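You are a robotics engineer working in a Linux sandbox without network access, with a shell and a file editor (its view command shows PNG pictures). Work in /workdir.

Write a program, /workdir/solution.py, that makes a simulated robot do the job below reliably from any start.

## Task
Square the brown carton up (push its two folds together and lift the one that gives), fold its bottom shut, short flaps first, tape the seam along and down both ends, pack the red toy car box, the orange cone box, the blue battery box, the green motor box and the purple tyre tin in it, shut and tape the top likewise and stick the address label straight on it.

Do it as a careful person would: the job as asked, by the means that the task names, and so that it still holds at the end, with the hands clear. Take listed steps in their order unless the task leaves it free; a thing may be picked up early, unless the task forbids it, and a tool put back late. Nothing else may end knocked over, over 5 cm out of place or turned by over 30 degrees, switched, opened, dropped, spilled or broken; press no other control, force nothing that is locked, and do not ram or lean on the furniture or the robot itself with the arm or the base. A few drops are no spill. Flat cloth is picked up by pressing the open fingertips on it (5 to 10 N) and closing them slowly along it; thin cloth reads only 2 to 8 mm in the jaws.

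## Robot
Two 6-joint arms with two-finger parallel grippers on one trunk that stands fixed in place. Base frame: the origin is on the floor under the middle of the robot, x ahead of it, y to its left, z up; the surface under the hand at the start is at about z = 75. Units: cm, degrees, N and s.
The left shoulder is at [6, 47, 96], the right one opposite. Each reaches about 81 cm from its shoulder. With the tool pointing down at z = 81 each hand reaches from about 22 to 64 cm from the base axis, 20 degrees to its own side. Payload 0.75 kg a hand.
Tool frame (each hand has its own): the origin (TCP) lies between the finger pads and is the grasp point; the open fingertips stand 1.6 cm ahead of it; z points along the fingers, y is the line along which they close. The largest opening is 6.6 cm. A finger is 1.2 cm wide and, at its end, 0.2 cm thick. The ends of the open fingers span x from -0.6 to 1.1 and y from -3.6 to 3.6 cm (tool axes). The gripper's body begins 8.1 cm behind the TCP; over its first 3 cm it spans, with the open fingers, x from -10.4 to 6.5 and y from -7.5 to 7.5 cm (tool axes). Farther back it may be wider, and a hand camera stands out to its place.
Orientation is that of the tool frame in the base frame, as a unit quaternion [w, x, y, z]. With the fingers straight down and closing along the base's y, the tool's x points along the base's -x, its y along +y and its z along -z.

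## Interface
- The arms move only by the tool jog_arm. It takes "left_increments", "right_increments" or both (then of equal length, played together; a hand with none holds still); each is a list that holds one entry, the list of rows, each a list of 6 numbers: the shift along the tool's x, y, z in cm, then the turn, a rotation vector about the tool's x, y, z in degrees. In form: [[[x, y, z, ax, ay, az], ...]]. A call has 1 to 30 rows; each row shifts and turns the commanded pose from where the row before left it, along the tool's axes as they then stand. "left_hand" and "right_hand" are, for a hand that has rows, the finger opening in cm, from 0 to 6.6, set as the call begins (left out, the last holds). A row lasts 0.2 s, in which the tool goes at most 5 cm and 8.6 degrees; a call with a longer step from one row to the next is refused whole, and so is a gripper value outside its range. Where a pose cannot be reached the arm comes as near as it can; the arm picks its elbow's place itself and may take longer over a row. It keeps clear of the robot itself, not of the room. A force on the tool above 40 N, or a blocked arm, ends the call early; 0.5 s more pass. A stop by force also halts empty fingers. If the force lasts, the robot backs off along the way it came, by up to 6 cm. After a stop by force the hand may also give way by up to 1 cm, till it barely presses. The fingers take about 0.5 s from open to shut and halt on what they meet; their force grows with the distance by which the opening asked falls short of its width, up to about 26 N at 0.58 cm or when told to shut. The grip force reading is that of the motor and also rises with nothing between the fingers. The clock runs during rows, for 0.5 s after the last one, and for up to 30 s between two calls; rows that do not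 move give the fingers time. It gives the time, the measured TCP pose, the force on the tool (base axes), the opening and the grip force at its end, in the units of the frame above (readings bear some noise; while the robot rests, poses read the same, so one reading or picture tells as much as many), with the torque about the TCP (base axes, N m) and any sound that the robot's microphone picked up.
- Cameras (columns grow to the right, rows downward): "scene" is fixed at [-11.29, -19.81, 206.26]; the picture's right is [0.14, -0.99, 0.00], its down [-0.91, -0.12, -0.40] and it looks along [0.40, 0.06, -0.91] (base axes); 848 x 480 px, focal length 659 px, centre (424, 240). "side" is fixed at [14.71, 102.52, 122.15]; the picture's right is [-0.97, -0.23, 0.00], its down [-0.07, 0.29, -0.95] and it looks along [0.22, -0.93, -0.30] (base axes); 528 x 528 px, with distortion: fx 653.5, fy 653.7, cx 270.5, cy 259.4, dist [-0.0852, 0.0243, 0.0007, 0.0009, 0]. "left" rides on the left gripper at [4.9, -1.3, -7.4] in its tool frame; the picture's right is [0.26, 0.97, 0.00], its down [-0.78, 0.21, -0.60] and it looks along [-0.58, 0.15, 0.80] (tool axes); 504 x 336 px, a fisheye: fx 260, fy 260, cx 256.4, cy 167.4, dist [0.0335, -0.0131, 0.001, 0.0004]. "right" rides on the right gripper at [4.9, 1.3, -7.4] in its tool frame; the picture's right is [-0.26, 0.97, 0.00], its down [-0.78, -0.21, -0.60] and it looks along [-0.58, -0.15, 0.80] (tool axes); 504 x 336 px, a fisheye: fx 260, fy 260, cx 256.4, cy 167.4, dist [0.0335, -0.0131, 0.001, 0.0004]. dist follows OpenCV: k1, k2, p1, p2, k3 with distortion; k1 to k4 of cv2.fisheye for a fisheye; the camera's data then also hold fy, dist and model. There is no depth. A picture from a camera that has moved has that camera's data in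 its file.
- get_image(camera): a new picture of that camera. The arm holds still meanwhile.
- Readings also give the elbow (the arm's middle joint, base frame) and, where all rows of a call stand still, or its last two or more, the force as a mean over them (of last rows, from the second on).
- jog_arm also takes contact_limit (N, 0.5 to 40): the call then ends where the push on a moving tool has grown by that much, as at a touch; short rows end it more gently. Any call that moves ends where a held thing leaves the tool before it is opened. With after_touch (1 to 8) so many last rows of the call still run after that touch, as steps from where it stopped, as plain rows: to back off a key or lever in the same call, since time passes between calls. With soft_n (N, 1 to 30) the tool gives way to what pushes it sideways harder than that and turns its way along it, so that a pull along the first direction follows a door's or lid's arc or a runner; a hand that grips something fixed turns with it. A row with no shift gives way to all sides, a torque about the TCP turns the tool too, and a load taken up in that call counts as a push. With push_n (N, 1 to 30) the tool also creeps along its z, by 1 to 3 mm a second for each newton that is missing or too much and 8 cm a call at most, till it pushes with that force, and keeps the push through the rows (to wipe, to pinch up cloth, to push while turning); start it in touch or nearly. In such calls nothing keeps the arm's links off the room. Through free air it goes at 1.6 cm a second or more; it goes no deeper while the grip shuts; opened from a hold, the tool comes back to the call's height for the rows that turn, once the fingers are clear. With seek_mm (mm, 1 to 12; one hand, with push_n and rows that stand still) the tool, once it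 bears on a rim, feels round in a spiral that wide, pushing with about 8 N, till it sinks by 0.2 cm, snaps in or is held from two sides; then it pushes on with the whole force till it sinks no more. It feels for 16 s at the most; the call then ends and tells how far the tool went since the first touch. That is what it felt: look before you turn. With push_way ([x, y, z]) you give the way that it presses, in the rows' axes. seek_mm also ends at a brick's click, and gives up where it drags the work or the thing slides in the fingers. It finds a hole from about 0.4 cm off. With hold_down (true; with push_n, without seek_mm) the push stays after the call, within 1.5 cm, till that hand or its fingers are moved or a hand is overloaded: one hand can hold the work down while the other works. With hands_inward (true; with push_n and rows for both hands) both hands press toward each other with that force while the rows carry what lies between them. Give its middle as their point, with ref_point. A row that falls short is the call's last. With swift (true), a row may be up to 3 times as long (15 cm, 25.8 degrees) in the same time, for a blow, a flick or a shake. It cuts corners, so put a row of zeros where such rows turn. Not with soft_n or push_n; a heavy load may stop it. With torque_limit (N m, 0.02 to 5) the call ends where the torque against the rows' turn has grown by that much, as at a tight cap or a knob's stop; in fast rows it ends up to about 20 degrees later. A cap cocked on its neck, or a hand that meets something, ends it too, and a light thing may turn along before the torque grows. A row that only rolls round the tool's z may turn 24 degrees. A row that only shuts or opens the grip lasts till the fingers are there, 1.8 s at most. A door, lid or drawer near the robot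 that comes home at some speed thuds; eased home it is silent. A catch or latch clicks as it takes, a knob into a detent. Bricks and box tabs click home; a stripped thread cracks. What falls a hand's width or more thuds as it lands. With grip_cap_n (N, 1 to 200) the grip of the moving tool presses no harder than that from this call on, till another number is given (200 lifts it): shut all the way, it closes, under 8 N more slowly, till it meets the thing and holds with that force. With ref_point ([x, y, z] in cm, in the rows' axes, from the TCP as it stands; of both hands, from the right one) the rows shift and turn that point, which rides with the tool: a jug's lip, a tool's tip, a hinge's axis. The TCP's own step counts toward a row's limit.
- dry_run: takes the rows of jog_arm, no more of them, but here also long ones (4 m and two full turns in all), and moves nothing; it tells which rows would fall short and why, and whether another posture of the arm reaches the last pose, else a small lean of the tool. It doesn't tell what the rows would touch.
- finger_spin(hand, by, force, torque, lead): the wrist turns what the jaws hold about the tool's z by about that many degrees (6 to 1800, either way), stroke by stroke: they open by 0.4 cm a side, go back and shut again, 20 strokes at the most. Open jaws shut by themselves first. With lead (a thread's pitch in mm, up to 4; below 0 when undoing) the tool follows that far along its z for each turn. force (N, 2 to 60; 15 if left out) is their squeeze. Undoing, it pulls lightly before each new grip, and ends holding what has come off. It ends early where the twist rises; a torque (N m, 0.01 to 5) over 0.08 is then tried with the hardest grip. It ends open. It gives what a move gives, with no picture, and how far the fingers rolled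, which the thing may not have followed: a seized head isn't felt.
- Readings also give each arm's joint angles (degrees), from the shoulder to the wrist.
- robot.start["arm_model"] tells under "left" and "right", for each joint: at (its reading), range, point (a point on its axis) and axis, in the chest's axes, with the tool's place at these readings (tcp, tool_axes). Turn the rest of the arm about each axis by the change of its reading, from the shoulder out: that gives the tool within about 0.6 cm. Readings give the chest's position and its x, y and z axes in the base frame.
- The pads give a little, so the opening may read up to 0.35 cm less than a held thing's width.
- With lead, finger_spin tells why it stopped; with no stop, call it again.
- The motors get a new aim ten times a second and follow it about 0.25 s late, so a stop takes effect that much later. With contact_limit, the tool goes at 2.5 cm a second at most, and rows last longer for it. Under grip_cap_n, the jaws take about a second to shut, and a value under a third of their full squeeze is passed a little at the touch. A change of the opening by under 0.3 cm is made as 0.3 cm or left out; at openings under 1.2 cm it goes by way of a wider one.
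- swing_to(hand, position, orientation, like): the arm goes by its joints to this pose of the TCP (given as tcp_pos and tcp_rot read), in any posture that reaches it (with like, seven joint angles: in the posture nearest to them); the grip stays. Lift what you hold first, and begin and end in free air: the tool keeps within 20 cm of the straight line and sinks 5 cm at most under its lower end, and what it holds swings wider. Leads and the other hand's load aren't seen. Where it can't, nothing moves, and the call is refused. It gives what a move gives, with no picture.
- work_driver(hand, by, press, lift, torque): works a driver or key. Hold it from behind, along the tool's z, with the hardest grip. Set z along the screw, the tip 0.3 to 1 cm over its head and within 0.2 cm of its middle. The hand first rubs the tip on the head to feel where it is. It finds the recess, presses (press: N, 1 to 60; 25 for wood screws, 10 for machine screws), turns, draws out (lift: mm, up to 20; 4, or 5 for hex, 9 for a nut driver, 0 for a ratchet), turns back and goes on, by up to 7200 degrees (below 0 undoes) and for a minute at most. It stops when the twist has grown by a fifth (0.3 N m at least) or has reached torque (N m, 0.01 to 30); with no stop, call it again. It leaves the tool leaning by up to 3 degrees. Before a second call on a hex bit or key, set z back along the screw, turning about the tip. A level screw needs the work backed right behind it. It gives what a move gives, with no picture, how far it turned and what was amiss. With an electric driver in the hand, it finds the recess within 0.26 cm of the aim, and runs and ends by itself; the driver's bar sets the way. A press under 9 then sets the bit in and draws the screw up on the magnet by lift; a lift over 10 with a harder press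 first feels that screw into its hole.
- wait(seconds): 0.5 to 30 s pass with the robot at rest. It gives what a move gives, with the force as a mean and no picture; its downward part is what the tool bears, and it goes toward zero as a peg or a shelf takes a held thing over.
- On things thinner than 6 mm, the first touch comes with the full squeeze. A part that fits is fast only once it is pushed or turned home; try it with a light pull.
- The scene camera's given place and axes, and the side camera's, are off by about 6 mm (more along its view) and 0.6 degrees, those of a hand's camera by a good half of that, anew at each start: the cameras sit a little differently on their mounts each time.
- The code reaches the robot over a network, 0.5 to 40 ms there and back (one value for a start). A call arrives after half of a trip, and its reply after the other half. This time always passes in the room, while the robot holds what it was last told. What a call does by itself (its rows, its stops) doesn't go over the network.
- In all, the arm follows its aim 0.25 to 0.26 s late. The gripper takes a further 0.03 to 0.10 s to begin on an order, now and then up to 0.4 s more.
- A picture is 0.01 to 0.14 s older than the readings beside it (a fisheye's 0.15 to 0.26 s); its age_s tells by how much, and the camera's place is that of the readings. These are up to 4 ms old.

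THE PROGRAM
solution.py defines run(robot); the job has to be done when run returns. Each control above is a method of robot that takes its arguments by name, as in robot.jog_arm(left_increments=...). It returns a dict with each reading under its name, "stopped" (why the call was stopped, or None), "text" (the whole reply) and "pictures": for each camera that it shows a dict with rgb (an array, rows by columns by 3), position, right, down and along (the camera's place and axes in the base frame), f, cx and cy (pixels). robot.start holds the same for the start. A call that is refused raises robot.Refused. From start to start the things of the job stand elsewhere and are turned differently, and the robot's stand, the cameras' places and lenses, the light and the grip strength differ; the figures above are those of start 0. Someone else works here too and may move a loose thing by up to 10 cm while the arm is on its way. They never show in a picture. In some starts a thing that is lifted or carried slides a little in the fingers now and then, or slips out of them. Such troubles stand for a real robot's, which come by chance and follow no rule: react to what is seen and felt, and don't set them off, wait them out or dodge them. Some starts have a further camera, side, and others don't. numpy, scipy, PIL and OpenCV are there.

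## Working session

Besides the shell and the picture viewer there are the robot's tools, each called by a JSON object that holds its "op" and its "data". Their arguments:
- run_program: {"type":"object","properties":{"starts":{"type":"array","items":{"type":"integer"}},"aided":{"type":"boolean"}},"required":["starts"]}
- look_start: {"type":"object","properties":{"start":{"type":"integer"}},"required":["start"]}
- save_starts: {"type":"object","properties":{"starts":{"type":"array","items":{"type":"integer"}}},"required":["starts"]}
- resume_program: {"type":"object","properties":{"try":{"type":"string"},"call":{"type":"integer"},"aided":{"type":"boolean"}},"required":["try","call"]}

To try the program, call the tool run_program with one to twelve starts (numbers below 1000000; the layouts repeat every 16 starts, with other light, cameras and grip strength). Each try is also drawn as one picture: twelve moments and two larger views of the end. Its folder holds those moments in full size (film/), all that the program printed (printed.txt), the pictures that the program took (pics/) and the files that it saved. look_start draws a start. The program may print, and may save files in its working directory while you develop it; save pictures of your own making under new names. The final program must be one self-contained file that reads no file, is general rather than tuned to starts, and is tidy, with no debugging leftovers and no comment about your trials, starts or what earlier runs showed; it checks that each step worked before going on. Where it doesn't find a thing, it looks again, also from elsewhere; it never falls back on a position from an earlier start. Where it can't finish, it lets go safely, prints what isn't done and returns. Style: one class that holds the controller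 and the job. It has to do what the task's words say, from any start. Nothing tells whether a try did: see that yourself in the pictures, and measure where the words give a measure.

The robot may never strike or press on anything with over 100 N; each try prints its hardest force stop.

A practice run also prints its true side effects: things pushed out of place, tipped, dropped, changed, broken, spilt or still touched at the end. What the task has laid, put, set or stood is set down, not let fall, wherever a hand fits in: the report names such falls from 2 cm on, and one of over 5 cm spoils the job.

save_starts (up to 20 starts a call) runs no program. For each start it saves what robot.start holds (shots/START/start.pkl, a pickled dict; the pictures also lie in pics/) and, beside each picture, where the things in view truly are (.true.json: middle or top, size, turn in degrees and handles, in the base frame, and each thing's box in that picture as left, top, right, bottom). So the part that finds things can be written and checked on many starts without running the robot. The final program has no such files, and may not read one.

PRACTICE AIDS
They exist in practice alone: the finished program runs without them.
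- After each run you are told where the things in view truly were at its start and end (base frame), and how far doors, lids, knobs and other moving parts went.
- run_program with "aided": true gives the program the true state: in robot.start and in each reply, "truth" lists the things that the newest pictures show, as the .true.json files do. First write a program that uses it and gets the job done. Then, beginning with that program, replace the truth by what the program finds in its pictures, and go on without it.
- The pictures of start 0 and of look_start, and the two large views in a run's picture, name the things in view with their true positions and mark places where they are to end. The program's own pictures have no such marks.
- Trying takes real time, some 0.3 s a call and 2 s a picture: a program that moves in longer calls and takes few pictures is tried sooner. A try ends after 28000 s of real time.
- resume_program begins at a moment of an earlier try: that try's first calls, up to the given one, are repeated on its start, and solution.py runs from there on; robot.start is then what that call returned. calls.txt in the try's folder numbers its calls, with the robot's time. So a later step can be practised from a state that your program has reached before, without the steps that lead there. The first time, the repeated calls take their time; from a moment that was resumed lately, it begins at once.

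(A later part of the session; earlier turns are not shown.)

```bash
cd /workdir && cat p/00_geo.py p/10_see.py
```

```text
"""Squares a flat carton up, folds and tapes its bottom, packs it, shuts and tapes its top and labels it.

Lengths are in cm and angles in degrees. A pose is a pair of a position and a matrix whose columns are the axes.
"""
import cv2
import numpy as np
from scipy.optimize import least_squares, minimize
from scipy.spatial.transform import Rotation

X, Y, Z = np.eye(3)
SIDE = {'left': 1, 'right': -1}
TABLE = 75.0


# ---------------------------------------------------------------- geometry

def vec(*values):
    return np.array(values, float)


def unit(v):
    return np.asarray(v, float) / np.linalg.norm(v)


def sin(angle):
    return np.sin(np.radians(angle))


def cos(angle):
    return np.cos(np.radians(angle))


def spin(vector):
    """The rotation that a rotation vector stands for."""
    return Rotation.from_rotvec(vector, degrees=True).as_matrix()


def turn(axis, angle):
    return spin(unit(axis) * angle)


def spin_of(axes):
    return Rotation.from_matrix(axes).as_rotvec(degrees=True)


def heading(v):
    return np.degrees(np.arctan2(v[1], v[0]))


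def frame(z, y):
    """Axes with this z, and with y as near to the given one as can be."""
    z = unit(z)
    x = unit(np.cross(y, z))
    return np.column_stack([x, np.cross(z, x), z])


def pointing(azimuth, dip, roll=0):
    """Tool axes that point along an azimuth and dip under the level; at roll 0 the hand's camera is underneath."""
    return turn(Z, azimuth) @ frame([cos(dip), 0, -sin(dip)], Y) @ turn(Z, roll)


DOWN = pointing(0, 90)
WEDGE = pointing(0, 78, 90)


def tip_at(point, axes, across=0.0):
    """The pose that puts the fingertips' middle, or a spot so far along the jaws' line, at the point."""
    return point - axes @ (TIP + across * Y), axes


def shifted(pose, by):
    return pose[0] + by, pose[1]


def pushing(pose, force):
    """The pose together with the force that the hand is to exert there."""
    return pose[0], pose[1], np.asarray(force, float)


def blend(a, b, t):
    force = sum(share * pose[2] for share, pose in ((1 - t, a), (t, b)) if len(pose) > 2) + np.zeros(3)
    return a[0] + (b[0] - a[0]) * t, a[1] @ spin(spin_of(a[1].T @ b[1]) * t), force


def block(low, high, pitch=1.5):
    """Points on the faces of a box."""
    lines = [np.linspace(a, b, int(np.ceil((b - a) / pitch)) + 1) for a, b in zip(low, high)]
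    points = np.stack(np.meshgrid(*lines), -1).reshape(-1, 3)
    return points[(np.isclose(points, low) | np.isclose(points, high)).any(1)]


# ---------------------------------------------------------------- the arms

LIMITS = vec((-175, -104, 8, -175, 4, -175), (175, 70, 178, 175, 126, 175))
FRICTION = vec(0.14, 0.60, 0.43, 0.14, 0.22, 0.18)      # lag of each joint behind its command
FRICTION_PER_LOAD = vec(0, 0.06, 0, 0.1, 0, 0)
SAG_PER_LOAD = vec(0, 0.2, 0.11, 0.48, 0.25, 0)
GIVE = vec(0.3, 0.3, 0.2, 0.8, 0.6, 3.3)                # how far each joint gives way to a torque of 1 N m
TIP = vec(0.25, 0, 1.6)                                 # the middle of the fingertips, in the tool's axes
BODY = np.vstack([block((-3.3, -7.5, -10), (3.3, 7.5, -7.8)), block((3.5, -2.9, -9), (6.4, 2.9, -6.8)),
                  block((-10.8, -2.2, -14), (-6, 2.2, -10)), block((-3, -3, -23), (3, 3, -10))])


def hand_points(pose, opening=6.6):
    """Points on the fingers, the gripper's body, its camera and the wrist."""
    fingers = [(0.25 + x * (0.85 + 0.3 * back), y * (opening / 2 + inner * (0.2 + 0.42 * back)), 1.6 - back)
               for back in range(9) for x in (-1, 0, 1) for y in (-1, 1) for inner in (0, 1)]
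    return np.vstack([fingers, BODY]) @ pose[1].T + pose[0]


def shoulder(hand):
    return vec(6, 47 * SIDE[hand], 96)


def links(hand, q):
    """The tool's pose at these joint angles, and each joint's point and axis."""
    sign, base = -SIDE[hand], shoulder(hand)
    out = vec(cos(sign * q[0]), sin(sign * q[0]), 0)
    across = vec(-out[1], out[0], 0)
    elbow = base + 30.59 * (out * sin(q[1] + 11.2) + Z * cos(q[1] + 11.2))
    fore = out * sin(q[1] + q[2]) + Z * cos(q[1] + q[2])
    wrist = elbow + 30 * fore
    bend = turn(fore, sign * q[3]) @ across
    z = turn(bend, q[4]) @ fore
    pose = wrist + 20 * z, frame(z, turn(z, sign * q[5]) @ bend)
    return (pose, np.array([base, base, elbow, wrist, wrist, wrist]),
            np.array([sign * Z, across, across, sign * fore, bend, sign * z]))


def forward(hand, q):
    return links(hand, q)[0]


def inverse(hand, pose):
    """The joint angles that give this pose, or None where it is too far off."""
    (point, axes), sign = pose[:2], -SIDE[hand]
    z, y = axes[:, 2], axes[:, 1]
    reach = point - 20 * z - shoulder(hand)
    span = np.linalg.norm(reach)
    if not 5 < span < 60.5:
        return None
    out = unit(reach * (1, 1, 0))
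    across = vec(-out[1], out[0], 0)
    upper = np.degrees(np.arctan2(reach @ out, reach[2]) - np.arccos((30.59 ** 2 + span ** 2 - 900) / (61.18 * span)))
    fore = (reach - 30.59 * (out * sin(upper) + Z * cos(upper))) / 30
    under = np.cross(across, fore)
    roll = heading((z @ under, z @ across))
    bend = across * cos(roll) - under * sin(roll)
    return vec(sign * heading(out), upper - 11.2, heading((fore[2], fore @ out)) % 360 - upper + 11.2, sign * roll,
               np.degrees(np.arccos(np.clip(z @ fore, -1, 1))), sign * heading((bend @ y, np.cross(bend, y) @ z)))


def leeway(hand, pose):
    """How far the nearest joint is from its limit at this pose; negative where the pose is out of reach."""
    q = inverse(hand, pose)
    return -99.0 if q is None else np.min((q - LIMITS) * ((1,), (-1,)))


def easiest(hand, poses):
    """The first of the poses that is well within the joints' limits, or else the one that is most so."""
    return max(poses, key=lambda pose: min(leeway(hand, pose), 15))


def aloft(roll):
    """A pose in which the right hand is high enough to turn the tape gun round."""
    return forward('right', vec(10, -5, 75, 0, 110, roll))


def lead(hand, q, way, forces=()):
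    """What the joints' commands must be ahead by, against friction and weight and to exert forces at points of the tool."""
    (point, axes), points, pins = links(hand, q)

    def torques(where, force):
        return (np.cross(where - points, force / 100) * pins).sum(1)

    load = sum(torques(middle, -9.81 * mass * Z) * (np.arange(6) < count)
               for middle, mass, count in (((points[1] + points[2]) / 2, 0.9, 2), ((points[2] + points[3]) / 2, 0.8, 3),
                                           (point - 10 * axes[:, 2], 0.9, 6)))
    return ((FRICTION + FRICTION_PER_LOAD * np.abs(load)) * way - SAG_PER_LOAD * load
            + GIVE * sum(torques(point + axes @ where, force) for where, force in forces))


# ---------------------------------------------------------------- cameras

def pixel(camera, points):
    """Where points fall in a camera's picture."""
    local = (np.asarray(points, float) - camera['position']) @ camera['axes']
    k = camera.get('dist')
    if camera.get('model') == 'fisheye':
        radius = np.hypot(local[..., 0], local[..., 1]) + 1e-9
        angle = np.arctan2(radius, local[..., 2])
        bent = angle * (1 + k[0] * angle ** 2 + k[1] * angle ** 4 + k[2] * angle ** 6 + k[3] * angle ** 8)
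        flat = local[..., :2] * (np.where(angle < 1.4, bent, 9) / radius)[..., None]
    else:
        flat = local[..., :2] / np.maximum(local[..., 2:], 1)
        if k is not None:
            square = (flat ** 2).sum(-1, keepdims=True)
            flat = flat * (1 + k[0] * square + k[1] * square ** 2)
    return flat * (camera['f'], camera.get('fy', camera['f'])) + (camera['cx'], camera['cy'])


def nudged(camera, error):
    """The camera moved by three lengths and turned by three angles, along and about its own axes."""
    return {**camera, 'position': camera['position'] + camera['axes'] @ error[:3],
            'axes': camera['axes'] @ spin(error[3:])}


def grid(middle, axes, half, scale):
    """Points on a rectangle, scale to a cm: columns run along the first axis, rows along the second."""
    a, b = np.meshgrid(*[np.arange(-round(h * scale), round(h * scale) + 1) / scale for h in half])
    return middle + a[..., None] * axes[:, 0] + b[..., None] * axes[:, 1]


def sample(camera, points, image=None):
    """The picture's colours, or those of an image like it, at a grid of points."""
    at = pixel(camera, points).astype('float32')
    return cv2.remap(camera['rgb'] if image is None else image, at[..., 0], at[..., 1], cv2.INTER_LINEAR)


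def cast(camera, points, origin, normal=Z):
    """Where the camera's rays through the points meet a plane whose normal points toward it."""
    rays = points - camera['position']
    return camera['position'] + rays * (((origin - camera['position']) @ normal) / np.minimum(rays @ normal, -0.5))[..., None]


# ---------------------------------------------------------------- colours and outlines

WOOD = vec(1.116, 1, 0.719)                             # the table's colour, which serves as a white balance
COLOURS = {'red': (0, 18, 0.42, 9), 'orange': (40, 19, 0.55, 9), 'blue': (-108, 25, 0.35, 9),
           'green': (145, 35, 0.3, 9), 'purple': (-62, 25, 0.35, 9), 'brown': (46, 13, 0.2, 0.7),
           'amber': (21, 38, 0.55, 9),
           'grey': (-127, 45, 0.07, 0.3), 'yellow': (75, 22, 0.17, 0.7)}    # hue, its leeway, least and most chroma


def balance(views):
    """What a camera's colours must be multiplied by, going by the bare wood in its pictures."""
    plane = grid(vec(48, -5, TABLE), np.eye(3), (20, 60), 1)
    logs = np.log(np.vstack([sample(seen, plane, cv2.blur(seen['rgb'], (3, 3))).reshape(-1, 3) for seen in views]) + 0.5)
    ratios = logs[logs[:, 1] > 3.7] - logs[logs[:, 1] > 3.7, 1:2]
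    ratios = ratios[(np.abs(ratios - np.log(WOOD)) < (0.25, 1, 0.2)).all(1)]
    wood = np.percentile(ratios, 20, axis=0)
    for _ in range(8):
        wood = np.median(ratios[np.abs(ratios[:, 0] - wood[0]) < 0.04], axis=0)
    return WOOD / np.exp(wood)


def tint(rgb, gains):
    """Hue, chroma and the brightness beside that of wood and card; glare changes neither of the first two."""
    red, green, blue = cv2.split(cv2.GaussianBlur((rgb * gains).astype('float32'), (0, 0), 0.7))
    hue, chroma = heading((red - green, green - blue)), np.hypot(red - green, green - blue)
    light = (red + green + blue) / 3 + 2
    level = np.percentile(np.append(light[(np.abs(hue - 60) < 22) & (chroma > 0.2 * light) & (light > 30)], 90), 65)
    return hue, chroma / np.minimum(light, level), light / level


def likeness(seen, colour):
    """From 1 for the colour down to -1 for another; greys, as of the robot or of print, hardly count."""
    hue, chroma, light = seen['tint']
    if colour == 'white':
        depth = np.minimum((light - 1.2) / 0.35, (0.2 - chroma / light) / 0.06)
    else:
        middle, slack, least, most = COLOURS[colour]
        depth = np.minimum((slack - np.abs((hue - middle + 180) % 360 - 180)) / 6,
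                           np.minimum(chroma - least, most - chroma) / (0.25 * least))
    other = np.interp(chroma / np.maximum(light, 1) ** 2, (0.15, 0.25), (0.25, 1))
    return (np.clip(0.5 + depth / 2, 0, 1) * (1 + other) - other).astype('float32')


def corners(low, high):
    return block(low, high, 1000)


def slab(length, width, low, high):
    return corners((-length / 2, -width / 2, low), (length / 2, width / 2, high))


def drum(radius, low, high):
    return np.array([(radius * cos(a), radius * sin(a), z) for a in range(0, 360, 20) for z in (low, high)])


def spot(place):
    """The pose on the table that a place, which is x, y and a heading, stands for."""
    return vec(place[0], place[1], TABLE), turn(Z, place[2])


def within(place, points):
    """Points given in the axes of a place, in the base's."""
    middle, axes = spot(place)
    return middle + np.asarray(points, float) @ axes.T


def outline(camera, solids, plane):
    """How much of each cell of a grid the convex solids cover, as the camera sees them."""
    mask, cell = np.zeros(plane.shape[:2], 'uint8'), np.array([plane[0, 1], plane[1, 0]]) - plane[0, 0]
    normal = unit(np.cross(*cell))
    for points in solids:
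        flat = (cast(camera, points, plane[0, 0], normal) - plane[0, 0]) @ cell.T / (cell[0] @ cell[0])
        cv2.fillConvexPoly(mask, cv2.convexHull(np.round(flat * 16).astype('int32')), 255, cv2.LINE_AA, 4)
    return mask.astype('float32') / 255


def rim(mask, width):
    return cv2.dilate(mask, np.ones((2 * width + 1,) * 2, 'uint8')) - mask


def search(seen, colour, solids, middle, reach, headings, scale=3):
    """The place within reach of the middle where the solids best cover a patch of the colour."""
    points = np.vstack(solids)
    height, radius = TABLE + points[:, 2].mean(), np.ceil(np.linalg.norm(np.ptp(points, axis=0)) * 0.7 + 2)
    middle, reach = vec(*middle[:2], height), np.broadcast_to(reach, 2)
    weights = sample(seen, grid(middle, np.eye(3), reach + radius, scale), likeness(seen, colour))
    plane, best = grid(middle, np.eye(3), (radius, radius), scale), []
    for angle in headings:
        mask = outline(seen, [within((*middle[:2], angle), points) for points in solids], plane)
        _, score, _, at = cv2.minMaxLoc(cv2.matchTemplate(weights, mask - 0.7 * rim(mask, scale), cv2.TM_CCORR))
        best.append((score, *(middle[:2] + vec(*at) / scale - reach), angle))
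    return vec(*max(best)[1:])


def fit(views, colour, model, guess, steps, scale=6):
    """Adjusts the figures that shape and place a model's solids till their outline covers the colour in all views.

    Gives the figures, and the share of the outline that shows the colour in the view that shows most of it.
    """
    points, layers = np.vstack(model(guess)), []
    middle = (points.min(0) + points.max(0)) / 2
    for seen in views:
        axes = frame(seen['position'] - middle, seen['axes'][:, 1])
        flat = (cast(seen, points, middle, axes[:, 2]) - middle) @ axes
        plane = grid(middle, axes, np.minimum(np.abs(flat).max(0)[:2] + 4, 45), scale)
        layers.append((seen, plane, sample(seen, plane, likeness(seen, colour))))

    def cost(change):
        shapes = model(guess + change * steps)
        return 0.02 * change @ change - sum(np.vdot(outline(seen, shapes, plane), weights)
                                            for seen, plane, weights in layers) / scale ** 2

    change = np.zeros(len(guess))
    for size in (1, -0.5, 0.25):
        simplex = change + size * np.vstack([0 * change, np.eye(len(change))])
        change = minimize(cost, change, method='Nelder-Mead',
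                          options={'initial_simplex': simplex, 'xatol': 0.03, 'fatol': 1}).x
    figures = guess + change * steps
    masks = [(outline(seen, model(figures), plane), weights) for seen, plane, weights in layers]
    return figures, max(np.vdot(mask, weights > 0) / (mask.sum() + 1) for mask, weights in masks)


# ---------------------------------------------------------------- the things

GOODS = {'red box': (8.5, 4.0, 3.6), 'orange box': (7.0, 4.2, 3.2), 'blue box': (6.0, 3.1, 3.6),
         'green box': (5.0, 3.6, 3.0), 'purple tin': (4.9, 4.9, 3.6)}
SLOTS = {'green box': (2.8, -3.6, 0), 'purple tin': (-2.8, -3.6, 0), 'blue box': (-2.8, 3.6, 0),
         'orange box': (2.8, 3.15, 0), 'red box': (2.8, 2.4, 3.2)}      # along the seam, across it, above the floor
LOOKS = {'carton': ('brown', [slab(25.4, 37.2, 0.2, 0.8)]),      # colour, and the solids that have it
         'tray': ('grey', [slab(23, 24, 0.2, 1.1)]),
         'label': ('white', [slab(11.4, 7.6, 7.48, 7.52)]),
         'tape gun': ('red', [drum(3.7, 5.3, 5.4), corners((-19.3, -4.0, 1.8), (-6.1, -2.0, 4.0))]),
         **{name: (name.split()[0], [drum(length / 2, 0.2, 0.2 + height) if length == width
                                     else slab(length, width, 0.2, 0.2 + height)])
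            for name, (length, width, height) in GOODS.items()}}
BULK = {'platform': [corners((-42, -62, 0), (17.5, 62, 8.3))],   # solids to keep clear of, if not those above
        'table': [corners((42, -70, 0), (90, 70, 12)), corners((49, -70, 0), (90, 70, 27)), corners((29, 28, 0), (90, 70, 15))],
        'label': [slab(11.4, 7.6, 0, 7.6), slab(12, 12, 0, 7.6) + 2.6 * X],
        'tape gun': [slab(10.8, 6, 0, 5.5), slab(6, 10.8, 0, 5.5), slab(8.8, 8.8, 0, 5.5),
                     corners((-19.5, -4.2, 0), (0, -1.8, 4.2)), corners((-8.5, -4, 0), (0, 1.5, 1)),
                     corners((0, -7.2, 0), (11.8, 0, 5.5))]}
MARKS = {'carton': [((x, y, z), (2, 2)) for x in (-12.5, 12.5) for y, z in ((18.4, 0.7), (-18.4, 0.9), (3.6, 1))]
                   + [((x, 3.6, 1.1), (2.3, 2)) for x in (-5, 5)],      # level patches to recognise, and half sizes
         'tray': [((x, y, 0.9), (2, 2)) for x in (-11, 11) for y in (-11.5, 11.5)],
         'label': [((x, 0, 7.5), (2.5, 3.4)) for x in (-3, 3)],
         'tape gun': [((0, 0, 5.4), (4, 4))],
         **{name: [((0, 0, 0.4 + height), vec(length, width) * (0.35 if length == width else 0.45))]
            for name, (length, width, height) in GOODS.items()}}

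GUN_GRASP, GUN_MIDDLE, ROLLER = vec(-8.4, -3, 3.4), vec(0, -1, 2.9), vec(10.5, -5.7, 2.9)      # in the gun's axes
GUN = [drum(5.3, 0.5, 5.3), LOOKS['tape gun'][1][1],                                         # roll, handle and tape
       np.array([(x, y, z) for x, y in ((5, 1.3), (9.4, -6.6), (9.8, -6.8)) for z in (0.5, 5.3)])]

UPRIGHT = np.eye(3)                                     # the carton's own x runs along its seam, z to its upper end
LYING = np.column_stack([Y, -Z, -X])
OPEN, SHUT = (0, 0, 0, 0), (90, 90, 90, 90)             # angles of an end's far, near, left and right flap
RIM = 4.65                                              # from the carton's middle to its short flaps' hinges


def panels(axes, upper, lower, square=90):
    """The walls and flaps of the carton with these axes, about its middle."""
    sheets = []
    for index, (out, apart, half, high) in enumerate(((X, 11.3, 7.5, RIM), (-X, 11.3, 7.5, RIM),
                                                      (Y, 7.8, 11, 5.1), (-Y, 7.8, 11, 5.1))):
        hinges = [out * apart + np.outer((-half, half), np.cross(Z, out)) + end * high * Z for end in (1, -1)]
        sheets.append(np.vstack(hinges))
        for hinge, end, angle in zip(hinges, (1, -1), (upper[index], lower[index])):
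            sheets.append(np.vstack([hinge, hinge + 7.65 * (end * Z * cos(angle) - out * sin(angle))]))
    shear = np.column_stack([X, vec(cos(square), sin(square), 0), Z])
    return np.array(sheets) @ (axes @ shear).T


def resting(sheets):
    return sheets - sheets[..., 2].min() * Z


def recognise(reference, seen, middle, axes, half, reach, scale=5):
    """The pixel at which a level patch of the reference picture shows in another picture, or None."""
    distance = np.linalg.norm(middle - seen['position'])
    if distance > 65 or not np.all(np.abs(pixel(seen, middle) / (seen['cx'], seen['cy']) - 1) < 1):
        return None
    pattern = sample(reference, grid(middle, axes, half, scale))
    scores = cv2.matchTemplate(sample(seen, grid(middle, axes, np.add(half, reach), scale)),
                               cv2.GaussianBlur(pattern, (0, 0), distance / 100), cv2.TM_CCOEFF_NORMED)
    _, best, _, (column, row) = cv2.minMaxLoc(scores)
    if best < 0.72 or not (0 < row < scores.shape[0] - 1 and 0 < column < scores.shape[1] - 1):
        return None
    at = [index + (a - c) / (2 * (a - 2 * b + c) - 1e-6)
          for index, (a, b, c) in ((column, scores[row, column - 1:column + 2]), (row, scores[row - 1:row + 2, column]))]
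    return pixel(seen, middle + axes[:, :2] @ (at - (vec(*scores.shape[::-1]) - 1) / 2) / scale)
```

```bash
cd /workdir && cat p/20_move.py p/25_cal.py
```

```text
class Packer:
    """Controls the robot and does the job."""

    def __init__(self, robot):
        self.robot, self.last = robot, robot.start
        self.offset = {hand: np.zeros(6) for hand in SIDE}       # true joint angles less their readings
        self.camera_error = {name: np.zeros(6) for name in ('scene', *SIDE)}
        self.way = {hand: np.zeros(6) for hand in SIDE}          # the way in which each joint last went
        self.aim, self.sent, self.mount = {}, {}, {}
        self.load = {hand: np.zeros((0, 3)) for hand in SIDE}    # points on what a hand holds, in its axes
        self.weight = {hand: [] for hand in SIDE}                # where and with what force it bears that
        self.contact = dict.fromkeys(SIDE, TIP)                  # where it exerts forces
        self.place = {'platform': np.zeros(3)}
        self.looks = dict(LOOKS)
        self.gains = {name: np.ones(3) for name in self.camera_error}
        for hand in SIDE:
            point, axes = self.aim[hand] = self.pose(hand)
            seen = robot.start['pictures'][hand]
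            self.mount[hand] = (axes.T @ (seen['position'] - point),
                                axes.T @ np.column_stack([seen['right'], seen['down'], seen['along']]))
            self.rebase(hand)

    # ------------------------------------------------------------ moving

    def reading(self, hand):
        return np.delete(np.array(self.last[hand + '_joint angles'], float), 2)

    def pose(self, hand):
        return forward(hand, self.reading(hand) + self.offset[hand])

    def tip(self, hand, across=0.0):
        """Where the fingertips' middle is, or a spot so far along the jaws' line."""
        point, axes = self.pose(hand)
        return point + axes @ (TIP + across * Y)

    def lag(self, hand):
        """How far the hand is from where it was sent."""
        return self.pose(hand)[0] - self.aim[hand][0]

    def opening(self, hand):
        return self.last[hand + '_opening']

    def rebase(self, hand):
        """Takes the hand to be free, so that the next move makes up for what it is off by."""
        q = self.reading(hand)
        self.sent[hand] = forward(hand, q + lead(hand, q, self.way[hand], self.weight[hand]))

    def plan(self, hand, poses):
        """For each pose the joints' ways and the command that gets the hand there."""
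        steps, before, way = [], inverse(hand, self.aim[hand]), self.way[hand]
        for pose in poses:
            q = inverse(hand, pose)
            if leeway(hand, pose) < 0 or np.abs(q - before).max() > 90:
                raise RuntimeError(f'the {hand} hand cannot reach {np.round(pose[0])}')
            way, before = np.clip(way + (q - before) / 0.1, -1, 1), q
            q = q - self.offset[hand]
            forces = [*self.weight[hand], (self.contact[hand], pose[2])]
            steps.append((pose, way, forward(hand, q + lead(hand, q, way, forces))))
        return steps

    def go(self, left=None, right=None, step=3.0, angle=7.0, touching=(), **options):
        """Moves the hands together along straight lines through their poses; tells whether nothing stopped them.

        Hands that push, or are touching something, keep their command, and so go on pressing.
        """
        routes = {hand: route if isinstance(route, list) else [route]
                  for hand, route in (('left', left), ('right', right)) if route is not None}
        tracks = {hand: [self.aim[hand]] for hand in routes}
        for index in range(max(map(len, routes.values()))):
            legs = {hand: (tracks[hand][-1], route[min(index, len(route) - 1)]) for hand, route in routes.items()}
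            count = 1 + int(max(max(np.linalg.norm(b[0] - a[0]) / step, np.linalg.norm(spin_of(a[1].T @ b[1])) / angle,
                                    np.linalg.norm(blend(a, b, 1)[2] - blend(a, b, 0)[2]) / 3)
                                for a, b in legs.values()) - 1e-6)
            for hand, (a, b) in legs.items():
                tracks[hand] += [blend(a, b, (i + 1) / count) for i in range(count)]
        plans = {hand: self.plan(hand, track[1:]) for hand, track in tracks.items()}
        rows = {hand: [] for hand in plans}
        for steps in zip(*plans.values()):
            legs = {hand: (self.sent[hand], command) for hand, (_, _, command) in zip(plans, steps)}
            count = 1 + int(max(max(np.linalg.norm(b[0] - a[0]) / 4.9, np.linalg.norm(spin_of(a[1].T @ b[1])) / 8.5)
                                for a, b in legs.values()))
            if len(next(iter(rows.values()))) + count > 30 and not self.send(rows, options):
                return False
            for hand, state in zip(plans, steps):
                poses = [blend(*legs[hand], i / count) for i in range(count + 1)]
                rows[hand] += [np.r_[a[1].T @ (b[0] - a[0]), spin_of(a[1].T @ b[1])].tolist() for a, b in zip(poses, poses[1:])]
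                self.aim[hand], self.way[hand], self.sent[hand] = state
        if not self.send(rows, options):
            return False
        for hand in plans:
            if hand not in touching and not self.aim[hand][2].any():
                self.rebase(hand)
        return True

    def send(self, rows, options):
        """Plays the rows and empties them."""
        self.last = self.robot.jog_arm(**{hand + '_increments': [list(rows[hand])] for hand in rows}, **options)
        stopped = self.last['stopped'] or any(np.linalg.norm(self.lag(hand)) > 9 for hand in rows)
        for hand in rows:
            rows[hand].clear()
            if stopped:
                self.aim[hand] = self.pose(hand)
                self.rebase(hand)
        return not stopped

    def move(self, left=None, right=None, **options):
        """Like go, for moves that nothing should stop."""
        if not self.go(left, right, **options):
            raise RuntimeError('an arm was stopped on its way')

    def grip(self, hand, opening, rows=4, **options):
        self.move(**{hand: [self.aim[hand]] * rows, hand + '_hand': opening}, **options)

    def touch(self, hand, pose, way=-Z, most=3.0, needed=True):
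        """Feels from a pose along a way till the hand is held back; tells how far from the pose that is."""
        for depth in np.arange(0.6, most, 0.5):
            self.move(**{hand: shifted(pose, depth * way)}, step=0.5, touching=[hand])
            if -self.lag(hand) @ way > 0.5:
                return (self.pose(hand)[0] - pose[0]) @ way
        if needed:
            raise RuntimeError(f'the {hand} hand feels nothing at {np.round(pose[0])}')
        return most

    def gaps(self, points, ignored=()):
        """For each solid around, how far each point lies outside it in x, y and z."""
        for name in self.place.keys() - set(ignored):
            middle, axes = spot(self.place[name])
            local = (points - middle) @ axes
            for solid in BULK.get(name) or [np.vstack(self.looks[name][1])]:
                yield np.maximum(solid.min(0) - (0, 0, 99) - local, local - solid.max(0))

    def room(self, points, *ignored):
        """The least distance from the points to the things around; negative where they are inside one."""
        return min((np.linalg.norm(np.maximum(gap, 0), axis=1) + np.minimum(gap.max(1), 0)).min()
                   for gap in self.gaps(points, ignored))

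    def deficit(self, hand, pose):
        """How much higher the hand and its load would have to be to pass clear over everything."""
        points = np.vstack([hand_points(pose), self.load[hand] @ pose[1].T + pose[0]])
        return 2 + max(np.max(-gap[gap[:, :2].max(1) < 1.5, 2], initial=TABLE - points[:, 2].min())
                       for gap in self.gaps(points))

    def route(self, hand, goal):
        """Poses that take the hand to the goal by its joints, raised where something is in the way."""
        if leeway(hand, goal) < 0:
            raise RuntimeError(f'the {hand} hand cannot reach {np.round(goal[0])}')
        start = self.aim[hand]
        ends = [shifted(pose, max(0, self.deficit(hand, pose)) * Z) for pose in (start, goal)]
        a, b = [inverse(hand, high if leeway(hand, high) > 0 else low) for high, low in zip(ends, (start, goal))]
        fine = [forward(hand, q) for q in np.linspace(a, b, 40)]
        cost = np.cumsum([0] + [max(np.linalg.norm(v[0] - u[0]) / 4.0, np.linalg.norm(spin_of(u[1].T @ v[1])) / 7.0,
                                    np.abs(b - a).max() / 39 / 10.0) for u, v in zip(fine, fine[1:])])
        share = np.interp(np.linspace(0, cost[-1], int(cost[-1]) + 2), cost, np.linspace(0, 1, 40))
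        poses = [forward(hand, a + (b - a) * t) for t in share]
        need = np.maximum([self.deficit(hand, pose) for pose in poses], 0)
        index = np.arange(len(need))
        lift = np.maximum((need - 1.5 * np.abs(index - index[:, None])).max(1), 0)
        return [shifted(pose, up * Z) for pose, up in zip(poses, lift)] + [goal]

    def travel(self, left=None, right=None, **options):
        """Takes hands through free air to poses that can be come down on."""
        goals = {'left': left, 'right': right}
        self.move(**{hand: self.route(hand, goal) for hand, goal in goals.items() if goal is not None},
                  step=4.5, angle=8.0, **options)

    def park(self, *hands):
        """Draws the hands, or both, back over the robot's own platform, out of the scene camera's view."""
        self.travel(**{hand: (vec(8, 29 * SIDE[hand], 104), pointing(-90 * SIDE[hand], 80)) for hand in hands or SIDE})

    # ------------------------------------------------------------ taking pictures

    def look(self, name):
        """A new picture, with the camera's true place."""
        if name in SIDE:
            self.last = self.robot.wait(seconds=0.5)
        seen = dict(self.robot.get_image(camera=name)['pictures'][name], name=name)
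        seen['told'] = np.array(seen['position'], float), np.column_stack([seen['right'], seen['down'], seen['along']])
        seen['tint'] = tint(seen['rgb'], self.gains[name])
        seen['readings'] = {hand: self.reading(hand) for hand in SIDE}
        return self.placed(seen, self.offset, self.camera_error)

    def placed(self, seen, offset, camera_error):
        """The picture with the place that its camera has, given these errors of the joints and the cameras."""
        name, (point, axes) = seen['name'], seen['told']
        if name in SIDE:
            tool, tool_axes = forward(name, seen['readings'][name] + offset[name])
            point, axes = tool + tool_axes @ self.mount[name][0], tool_axes @ self.mount[name][1]
        return nudged({**seen, 'position': point, 'axes': axes}, camera_error[name])

    def viewpoint(self, hand, target, axes, distance):
        """The pose with these axes in which the hand's camera sees the target beyond the fingers."""
        return target - axes @ (distance * unit([-0.4, 0.1 * SIDE[hand], 0.91]) + self.mount[hand][0]), axes

    def find(self, name, views, reach=12, turned=20):
        """Looks for a thing around its place, in these pictures first, then from elsewhere; tells how far off it was."""
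        colour, solids = self.looks[name]
        before = self.place[name]
        headings = before[2] + np.linspace(-turned, turned, 2 * round(turned / 7) + 1)
        for azimuth in (45, 90, 0, None):
            guesses = [search(seen, colour, solids, before, reach, headings) for seen in views]
            place, share = max((fit(views, colour, lambda at: [within(at, points) for points in solids], guess,
                                    vec(0.5, 0.5, 4)) for guess in guesses), key=lambda result: result[1])
            if share > 0.45:
                self.place[name] = place
                return np.linalg.norm(place[:2] - before[:2])
            hand = 'left' if before[1] > 0 else 'right'
            if azimuth is None or len(self.load[hand]):
                raise RuntimeError(f'the {name} is not to be seen')
            self.travel(**{hand: self.viewpoint(hand, spot(before)[0], pointing(-SIDE[hand] * azimuth, 55), 42)})
            views = [self.look('scene'), self.look(hand)]

    def take_stock(self, overview):
        """Finds the table's edge and the things of the job."""
        plane = grid(vec(35, -5, TABLE), np.eye(3), (22, 55), 4)
        wood = np.percentile(sample(overview, plane, likeness(overview, 'yellow')), 75, axis=0)
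        self.place['table'] = vec(plane[0, np.argmin(np.cumsum(wood - 0.3)), 0], 0, 0)
        for name, middle, reach, turned in (('carton', (45, -15), (20, 30), 45), ('purple tin', (42, 10), (24, 35), 0),
                                            ('label', (55, 5), (22, 35), 40), ('tape gun', (48, -48), (20, 22), 50)):
            self.place[name] = vec(*middle, 0)
            self.find(name, [overview], reach, turned)
        for name in GOODS:
            self.place[name] = self.place['purple tin']
            self.find(name, [overview], 22, 90)
        self.place['tray'] = np.mean([self.place[name] for name in GOODS], axis=0) * (1, 1, 0)
        self.find('tray', [overview], 8, 90)

    def get_bearings(self):
        """Finds the things, and learns where the hands and the cameras truly are."""
        for _ in range(3):
            self.park()
            self.gains['scene'] = balance([self.look('scene')])
            overview, views = self.look('scene'), []
            self.take_stock(overview)
            for hand, share, tilts in (
                    ('left', 0.3, ((0, 40, -120), (-60, 60, 0), (-120, 40, -120), (30, 40, 120), (-90, 40, 120), (0, 60, -60))),
                    ('right', 0.7, ((60, 60, 0), (90, 60, -60), (0, 45, 120), (-30, 60, -120), (120, 40, 120), (90, 40, -120)))):
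                target = spot((1 - share) * self.place['tray'] + share * self.place['carton'])[0]
                for tilt in tilts:
                    pose = self.viewpoint(hand, target, pointing(*tilt), 34)
                    if leeway(hand, pose) > 4 and self.deficit(hand, pose) < 0:
                        self.travel(**{hand: pose})
                        views.append(self.look(hand))
                self.gains[hand] = balance([seen for seen in views if seen['name'] == hand])
                self.park(hand)
            if self.calibrate(overview, views):
                return self.take_stock(self.look('scene'))
        raise RuntimeError('the cameras do not agree')

    def calibrate(self, overview, views):
        """Finds the errors of joints and cameras that make the views agree with the overview; tells whether they do."""
        spreads = np.r_[[1.2, 0.6, 0.8, 2.5, 1.6, 0.8] * 2, [0.5, 0.5, 0.8, 0.5, 0.5, 0.5], [0.3] * 12]
        marks = [(pixel(overview, within(self.place[name], point)), within(self.place[name], point), name, half)
                 for name in MARKS for point, half in MARKS[name]]
        first = np.array([mark[1] for mark in marks])

        def arranged(errors):
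            parts = (errors * spreads).reshape(5, 6)
            offset, camera_error = dict(zip(SIDE, parts)), dict(zip(('scene', *SIDE), parts[2:]))
            scene, *hands = [self.placed(seen, offset, camera_error) for seen in (overview, *views)]
            rays = (first - overview['position']) @ overview['axes'] @ scene['axes'].T
            return offset, camera_error, scene, hands, cast(scene, scene['position'] + rays, first)

        def misses(errors):
            *_, hands, points = arranged(errors)
            return np.vstack([pixel(seen, points[list(found)]) - np.reshape(list(found.values()), (-1, 2))
                              for seen, found in zip(hands, sightings)])

        def residuals(errors):
            miss = misses(errors) / tolerance
            square = (miss ** 2).sum(1, keepdims=True) + 1e-9
            return np.append(2 * miss * np.sqrt(np.log1p(square) / square), errors)

        errors = np.zeros(len(spreads))
        for reach, tolerances in ((6, (12, 4)), (2, (2,)), (1, (1.5,))):
            _, _, scene, hands, points = arranged(errors)
            sightings = [{index: at for index, (point, (_, _, name, half)) in enumerate(zip(points, marks))
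                          if (at := recognise(scene, seen, point, turn(Z, self.place[name][2]), half, reach)) is not None}
                         for seen in hands]
            for tolerance in tolerances:
                errors = least_squares(residuals, errors, ftol=1e-4).x
        self.offset, self.camera_error = arranged(errors)[:2]
        for hand in SIDE:
            self.aim[hand] = self.pose(hand)
        owners = np.repeat([seen['name'] for seen in views], [len(found) for found in sightings])
        good = np.linalg.norm(misses(errors), axis=1) < 2
        return all(good[owners == hand].sum() >= max(12, 0.6 * (owners == hand).sum()) for hand in SIDE)
```

```bash
cd /workdir && cat p/30_square.py p/33_carry.py
```

```text
    # ------------------------------------------------------------ the carton's state

    def note(self, axes, upper, lower):
        """Takes the carton to stand with these axes, turned by its heading, and with its flaps at these angles."""
        self.attitude, self.upper, self.lower = axes, upper, lower
        self.looks['carton'] = 'brown', list(resting(panels(axes, upper, lower)))

    def body(self, place=None, axes=None):
        """The pose of the carton's middle, as it is or as it would rest at a place with these axes."""
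        middle, level = spot(self.place['carton'] if place is None else place)
        axes = self.attitude if axes is None else axes
        return middle - panels(axes, self.upper, self.lower)[..., 2].min() * Z, level @ axes

    def at(self, along, across, high):
        """The point so far along the carton's seam, across it and above its upper short flaps' hinges."""
        middle, axes = self.body()
        return middle + axes @ vec(along, across, RIM + high)

    def finger(self, point, axes, across=0.0):
        """The pose for a fingertip at such a point, with tool axes given in the carton's."""
        return tip_at(self.at(*point), self.body()[1] @ axes, across)

    def stand_back(self, *hands):
        """Takes the hands, or both, to where their cameras see the carton from its sides; gives all cameras' pictures."""
        hands = hands or SIDE
        target = spot(self.place['carton'])[0] + 8 * Z
        self.travel(**{hand: easiest(hand, [self.viewpoint(hand, target, pointing(-azimuth * SIDE[hand], dip), 40)
                                            for dip in (42, 55) for azimuth in (90, 105)]) for hand in hands})
        return [self.look(name) for name in ('scene', *hands)]

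    def find_carton(self, views=None, reach=12):
        """Finds the opened carton in these pictures, or else from its sides; gives the angle between its walls."""
        views = views or self.stand_back()
        self.find('carton', views, reach)
        figures, _ = fit(views, 'brown', lambda at: within(at, resting(panels(self.attitude, self.upper, self.lower, at[3]))),
                         np.append(self.place['carton'], 88), vec(0.4, 0.4, 2, 3))
        self.place['carton'] = figures[:3]
        self.say('square', figures, cams=())
        return figures[3]

    # ------------------------------------------------------------ squaring the carton

    def stop_pose(self, place, along, inward, high, lean=26):
        """The left hand's pose with its shut fingers at the flat carton's left fold."""
        return tip_at(within(place, (along, 19.2 - inward, high + 0.25)), turn(Z, place[2]) @ pointing(-90, 90 - lean, 180))

    def lift_pose(self, place, along, inward, high, lean=14):
        """The right hand's pose with the pad of its outer finger at the flat carton's right fold."""
        return tip_at(within(place, (along, inward - 18.5, high)), turn(Z, place[2]) @ turn(X, lean) @ DOWN, -3.3)

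    def make_room(self):
        """Slides the flat carton to where it lies straight and both its folds can be got at."""
        sheet = block((-12.7, -18.6, 0.5), (12.7, 18.6, 0.5))

        def merit(place):
            hands = [hand_points(self.stop_pose(place, -3, -1, 0.3), 0), hand_points(self.lift_pose(place, -3, -1.5, 0.3))]
            return (3 * min(self.room(np.vstack([within(place, sheet), *hands]), 'carton'), 2) - 0.3 * abs(place[2])
                    - 0.2 * abs(place[0] - near) - max(near - place[0], 0) - 0.1 * abs(place[1] + 17))

        near = max(42, self.place['table'][0] + 13)
        for _ in range(4):
            above = self.viewpoint('right', spot(self.place['tape gun'])[0] - 8 * X, pointing(45, 70), 40)
            self.travel(right=above)
            views = [self.look('scene'), self.look('right')]
            self.find('tape gun', views)
            self.find('carton', views)
            now = self.place['carton']
            best = max((vec(near + x, y, angle) for x in (0, 2) for y in range(-30, -5) for angle in (-8, 0, 8)), key=merit)
            if merit(now) > merit(best) - 1.5:
                return
            press = [tip_at(within(place, (-2, -4, 1)), turn(Z, place[2]) @ DOWN) for place in np.linspace(now, best, 6)]
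            self.travel(right=shifted(press[0], 2 * Z), right_hand=6.6)
            sink = -(self.touch('right', press[0]) + 1.0) * Z
            self.move(right=[shifted(pose, sink) for pose in press], step=0.8, angle=3, touching=['right'])
            self.move(right=shifted(press[-1], 5 * Z), step=1)

    def square_up(self):
        """Pushes the two folds together, lifts the right one and takes it over till the walls stand square."""
        for height in (0.8, 0.65, 0.95, 0.5, 0.8):
            self.make_room()
            if self.raise_fold(self.place['carton'], height):
                return
        raise RuntimeError('the carton does not open')

    def raise_fold(self, place, height):
        """One go at it, with the right fingertip so high against its fold; tells whether the carton gave."""
        def left(inward, high, lean=26):
            return self.stop_pose(place, -3, inward, high + level['left'], lean)

        def right(inward, high, lean=14):
            return self.lift_pose(place, -3, inward, high + level['right'], lean)

        def follow(*angles):
            squeeze = np.interp(angles, (2, 10, 25, 45, 70, 90), (0.5, 2.1, 2.1, 1.2, 0.7, 0.3))
            self.move(left=[left(np.interp(a, (2, 10, 45, 90), (-0.3, 0.6, 0.3, -0.5)), np.interp(a, (60, 78), (-0.3, 3)),
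                                 np.interp(a, (60, 82), (26, 36))) for a in angles],
                      right=[right(first + 15 * (1 - cos(a)) + more, height - 0.5 + 15 * sin(a) - np.interp(a, (25, 60), (0, 1.3)),
                                   np.interp(a, (30, 90), (14, 4))) for a, more in zip(angles, squeeze)],
                      step=0.7, touching=SIDE)

        def apart():
            return np.linalg.norm(self.tip('left') - self.tip('right', -3.3))

        level = dict.fromkeys(SIDE, 0)
        self.travel(left=left(-1, 4), right=right(-1.5, 4), left_hand=0, right_hand=6.6)
        self.move(left=left(-1, 1.5), right=right(-1.5, 1.5), step=1)
        level['left'], level['right'] = -self.touch('left', left(-1, 0)), -self.touch('right', right(-1.5, 0))
        self.move(left=left(-0.8, 0), right=right(-1.5, height), step=0.5)
        self.move(left=left(-0.3, -0.3), right=right(-0.6, height), step=0.4, touching=SIDE)
        first = self.touch('right', right(-0.6, height), turn(Z, place[2]) @ Y, 3.5, needed=False) - 0.6
        flat = apart()
        self.say('at folds', level, first, flat)
        if first < 2:
            follow(*range(4, 17, 2))
            self.say('pushed', apart() - flat)
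            follow(*range(19, 38, 3))
            self.say('pushed', apart() - flat)
        if first >= 2 or not 0.8 < flat - apart() < 4.5 or self.lag('right') @ Y > -0.4:
            self.move(left=[left(-0.8, 0)] * 2 + [left(-1, 5)], right=[right(1, 2), right(-1.5, 2), right(-1.5, 5)], step=0.7)
            return False
        follow(*range(40, 62, 3))
        self.say('arc')
        follow(*range(64, 92, 3))
        self.say('arc')
        top = vec(*self.tip('right', 3.3)[:2], TABLE + 15.75 + level['right'])
        self.move(right=pushing(tip_at(top, turn(Z, place[2]) @ turn(X, -4) @ DOWN, 3.3), (0, 3, -19)), angle=2)
        self.move(left=[left(-2, 5, 36), left(-6, 12, 36)], step=1.5)
        self.say('held')
        self.place['carton'] = vec(*within(place, (0, 7.6 + first, 0))[:2], place[2])
        self.note(LYING, OPEN, OPEN)
        return True

    def lock_square(self):
        """Folds in the left short flap, which keeps the walls square."""
        place = self.place['carton']

        def push(angle, out=0.5):
            point = (-4.65 - 5.5 * cos(angle) - out * sin(angle), 11.3 - 5.5 * sin(angle) + out * cos(angle), 8)
            return tip_at(within(place, point), turn(Z, place[2]) @ pointing(-30, 20))

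        self.travel(left=shifted(push(-20), 5 * Y + 4 * Z))
        self.move(left=push(-20))
        self.move(left=[pushing(push(angle), np.interp(angle, (0, 35), (0, 4)) * vec(sin(angle), -cos(angle), 0))
                        for angle in range(-10, 101, 10)], step=1)
        self.say('flap')
        self.move(left=[push(70), push(30, 1.5), shifted(push(-20), 3 * Y + 2 * Z), shifted(push(-20), 5 * Y + 7 * Z)], step=1.5)
        self.move(right=[shifted(self.aim['right'], up * Z) for up in (0, 1, 6)], step=1)
        self.note(LYING, (48, 0, 0, 0), OPEN)
        self.find_carton()


    # ------------------------------------------------------------ moving the carton

    def tray_edge(self):
        return within(self.place['tray'], LOOKS['tray'][1][0])[:, 1].min()

    def bench(self):
        """The place at which both hands can work on the carton's upper end."""
        return vec(np.interp(self.place['table'][0], (15, 23, 31, 37), (36, 41, 41, 46)), min(-12, self.tray_edge() - 13.5), -5)

    def course(self, place, tip=0, yaw=0, lift=2.0):
        """The poses by which the carton goes to a place just above the table, tipped forward and turned on the way."""
        poses, start = [], self.place['carton']
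        for t in np.linspace(0, 1, 13):
            axes = turn(Z, yaw * np.interp(t, (0.3, 1), (0, 1))) @ turn(Y, tip * np.interp(t, (0, 0.7), (0, 1))) @ self.attitude
            poses.append(shifted(self.body(start + t * (place - start), axes), lift * Z))
        self.place['carton'] = place
        self.note(axes, self.upper, self.lower)
        return poses + [self.body()]

    def carry(self, along, slant, place, **way):
        """Takes the carton to a place by its upper right flap, gripped so far along it with the tool at this slant."""
        grasp = turn(Y, -slant) @ DOWN

        def on_flap(body, back=0.0):
            return body[0] + body[1] @ (vec(along, -7.7, 10.6) - back * grasp[:, 2]), body[1] @ grasp

        self.travel(right=shifted(on_flap(self.body(), 6), 1.5 * Z), right_hand=6.6)
        self.move(right=[shifted(on_flap(self.body(), 1.5), 1.0 * Z), on_flap(self.body())], step=1.5)
        self.grip('right', 0, touching=['right'], grip_cap_n=200)
        self.say('taken', self.opening('right'))
        self.move(right=[on_flap(body) for body in self.course(place, **way)], step=1.5, angle=5, touching=['right'])
        self.say('carried', self.opening('right'))
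        self.grip('right', 4)
        self.move(right=on_flap(self.body(), 6))

    def stand_up(self):
        """Stands the lying carton on its far end, with its seam away from the robot."""
        self.carry(1, 20, self.bench(), tip=90, yaw=-90)

    def tip_forward(self):
        """Takes the carton between both hands and sets it on its far wall."""
        def clasping(bodies, gap, force=0):
            return {hand: [pushing(tip_at(middle + axes @ vec(1.2 * side - 3.4, side * (7.85 + gap), 0.5),
                                          axes @ pointing(-90 * side, 0, -10 * side)), -side * force * axes[:, 1])
                           for middle, axes in bodies] for hand, side in SIDE.items()}

        self.find_carton()
        self.travel(**{hand: shifted(poses[0], 4 * Z) for hand, poses in clasping([self.body()], 4).items()}, left_hand=6.6, right_hand=6.6)
        self.move(**clasping([self.body()], 1.5), step=1.5)
        for gap in np.arange(0.6, -2.5, -0.4):
            self.move(**clasping([self.body()], gap), step=0.5, touching=SIDE)
            held = (self.lag('left') - self.lag('right'))[1]
            if held > 1:
                break
        else:
            raise RuntimeError('the carton is not between the hands')
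        gap += held / 2
        self.move(**clasping([self.body()], gap, 7), step=0.5)
        self.say('clasped', gap, held)
        course = self.course(self.place['carton'] * (1, 1, 0), tip=90)
        self.move(**clasping(course[:5], gap, 7), step=1, angle=4)
        self.say('tipping')
        self.move(**clasping(course[5:], gap, 7), step=1, angle=4)
        self.say('tipped')
        self.move(**clasping([self.body()], gap), step=0.5, touching=SIDE)
        self.move(**clasping([self.body()], 4), step=1)
        self.note(turn(Y, -90), OPEN, SHUT)

    def turn_over(self):
        """Sets the carton, which is on its far wall, on its taped end at the place for packing."""
        self.find_carton()
        self.carry(2, -12, vec(self.bench()[0] - 2, self.relay()[1] - 21, 0), tip=90)
```

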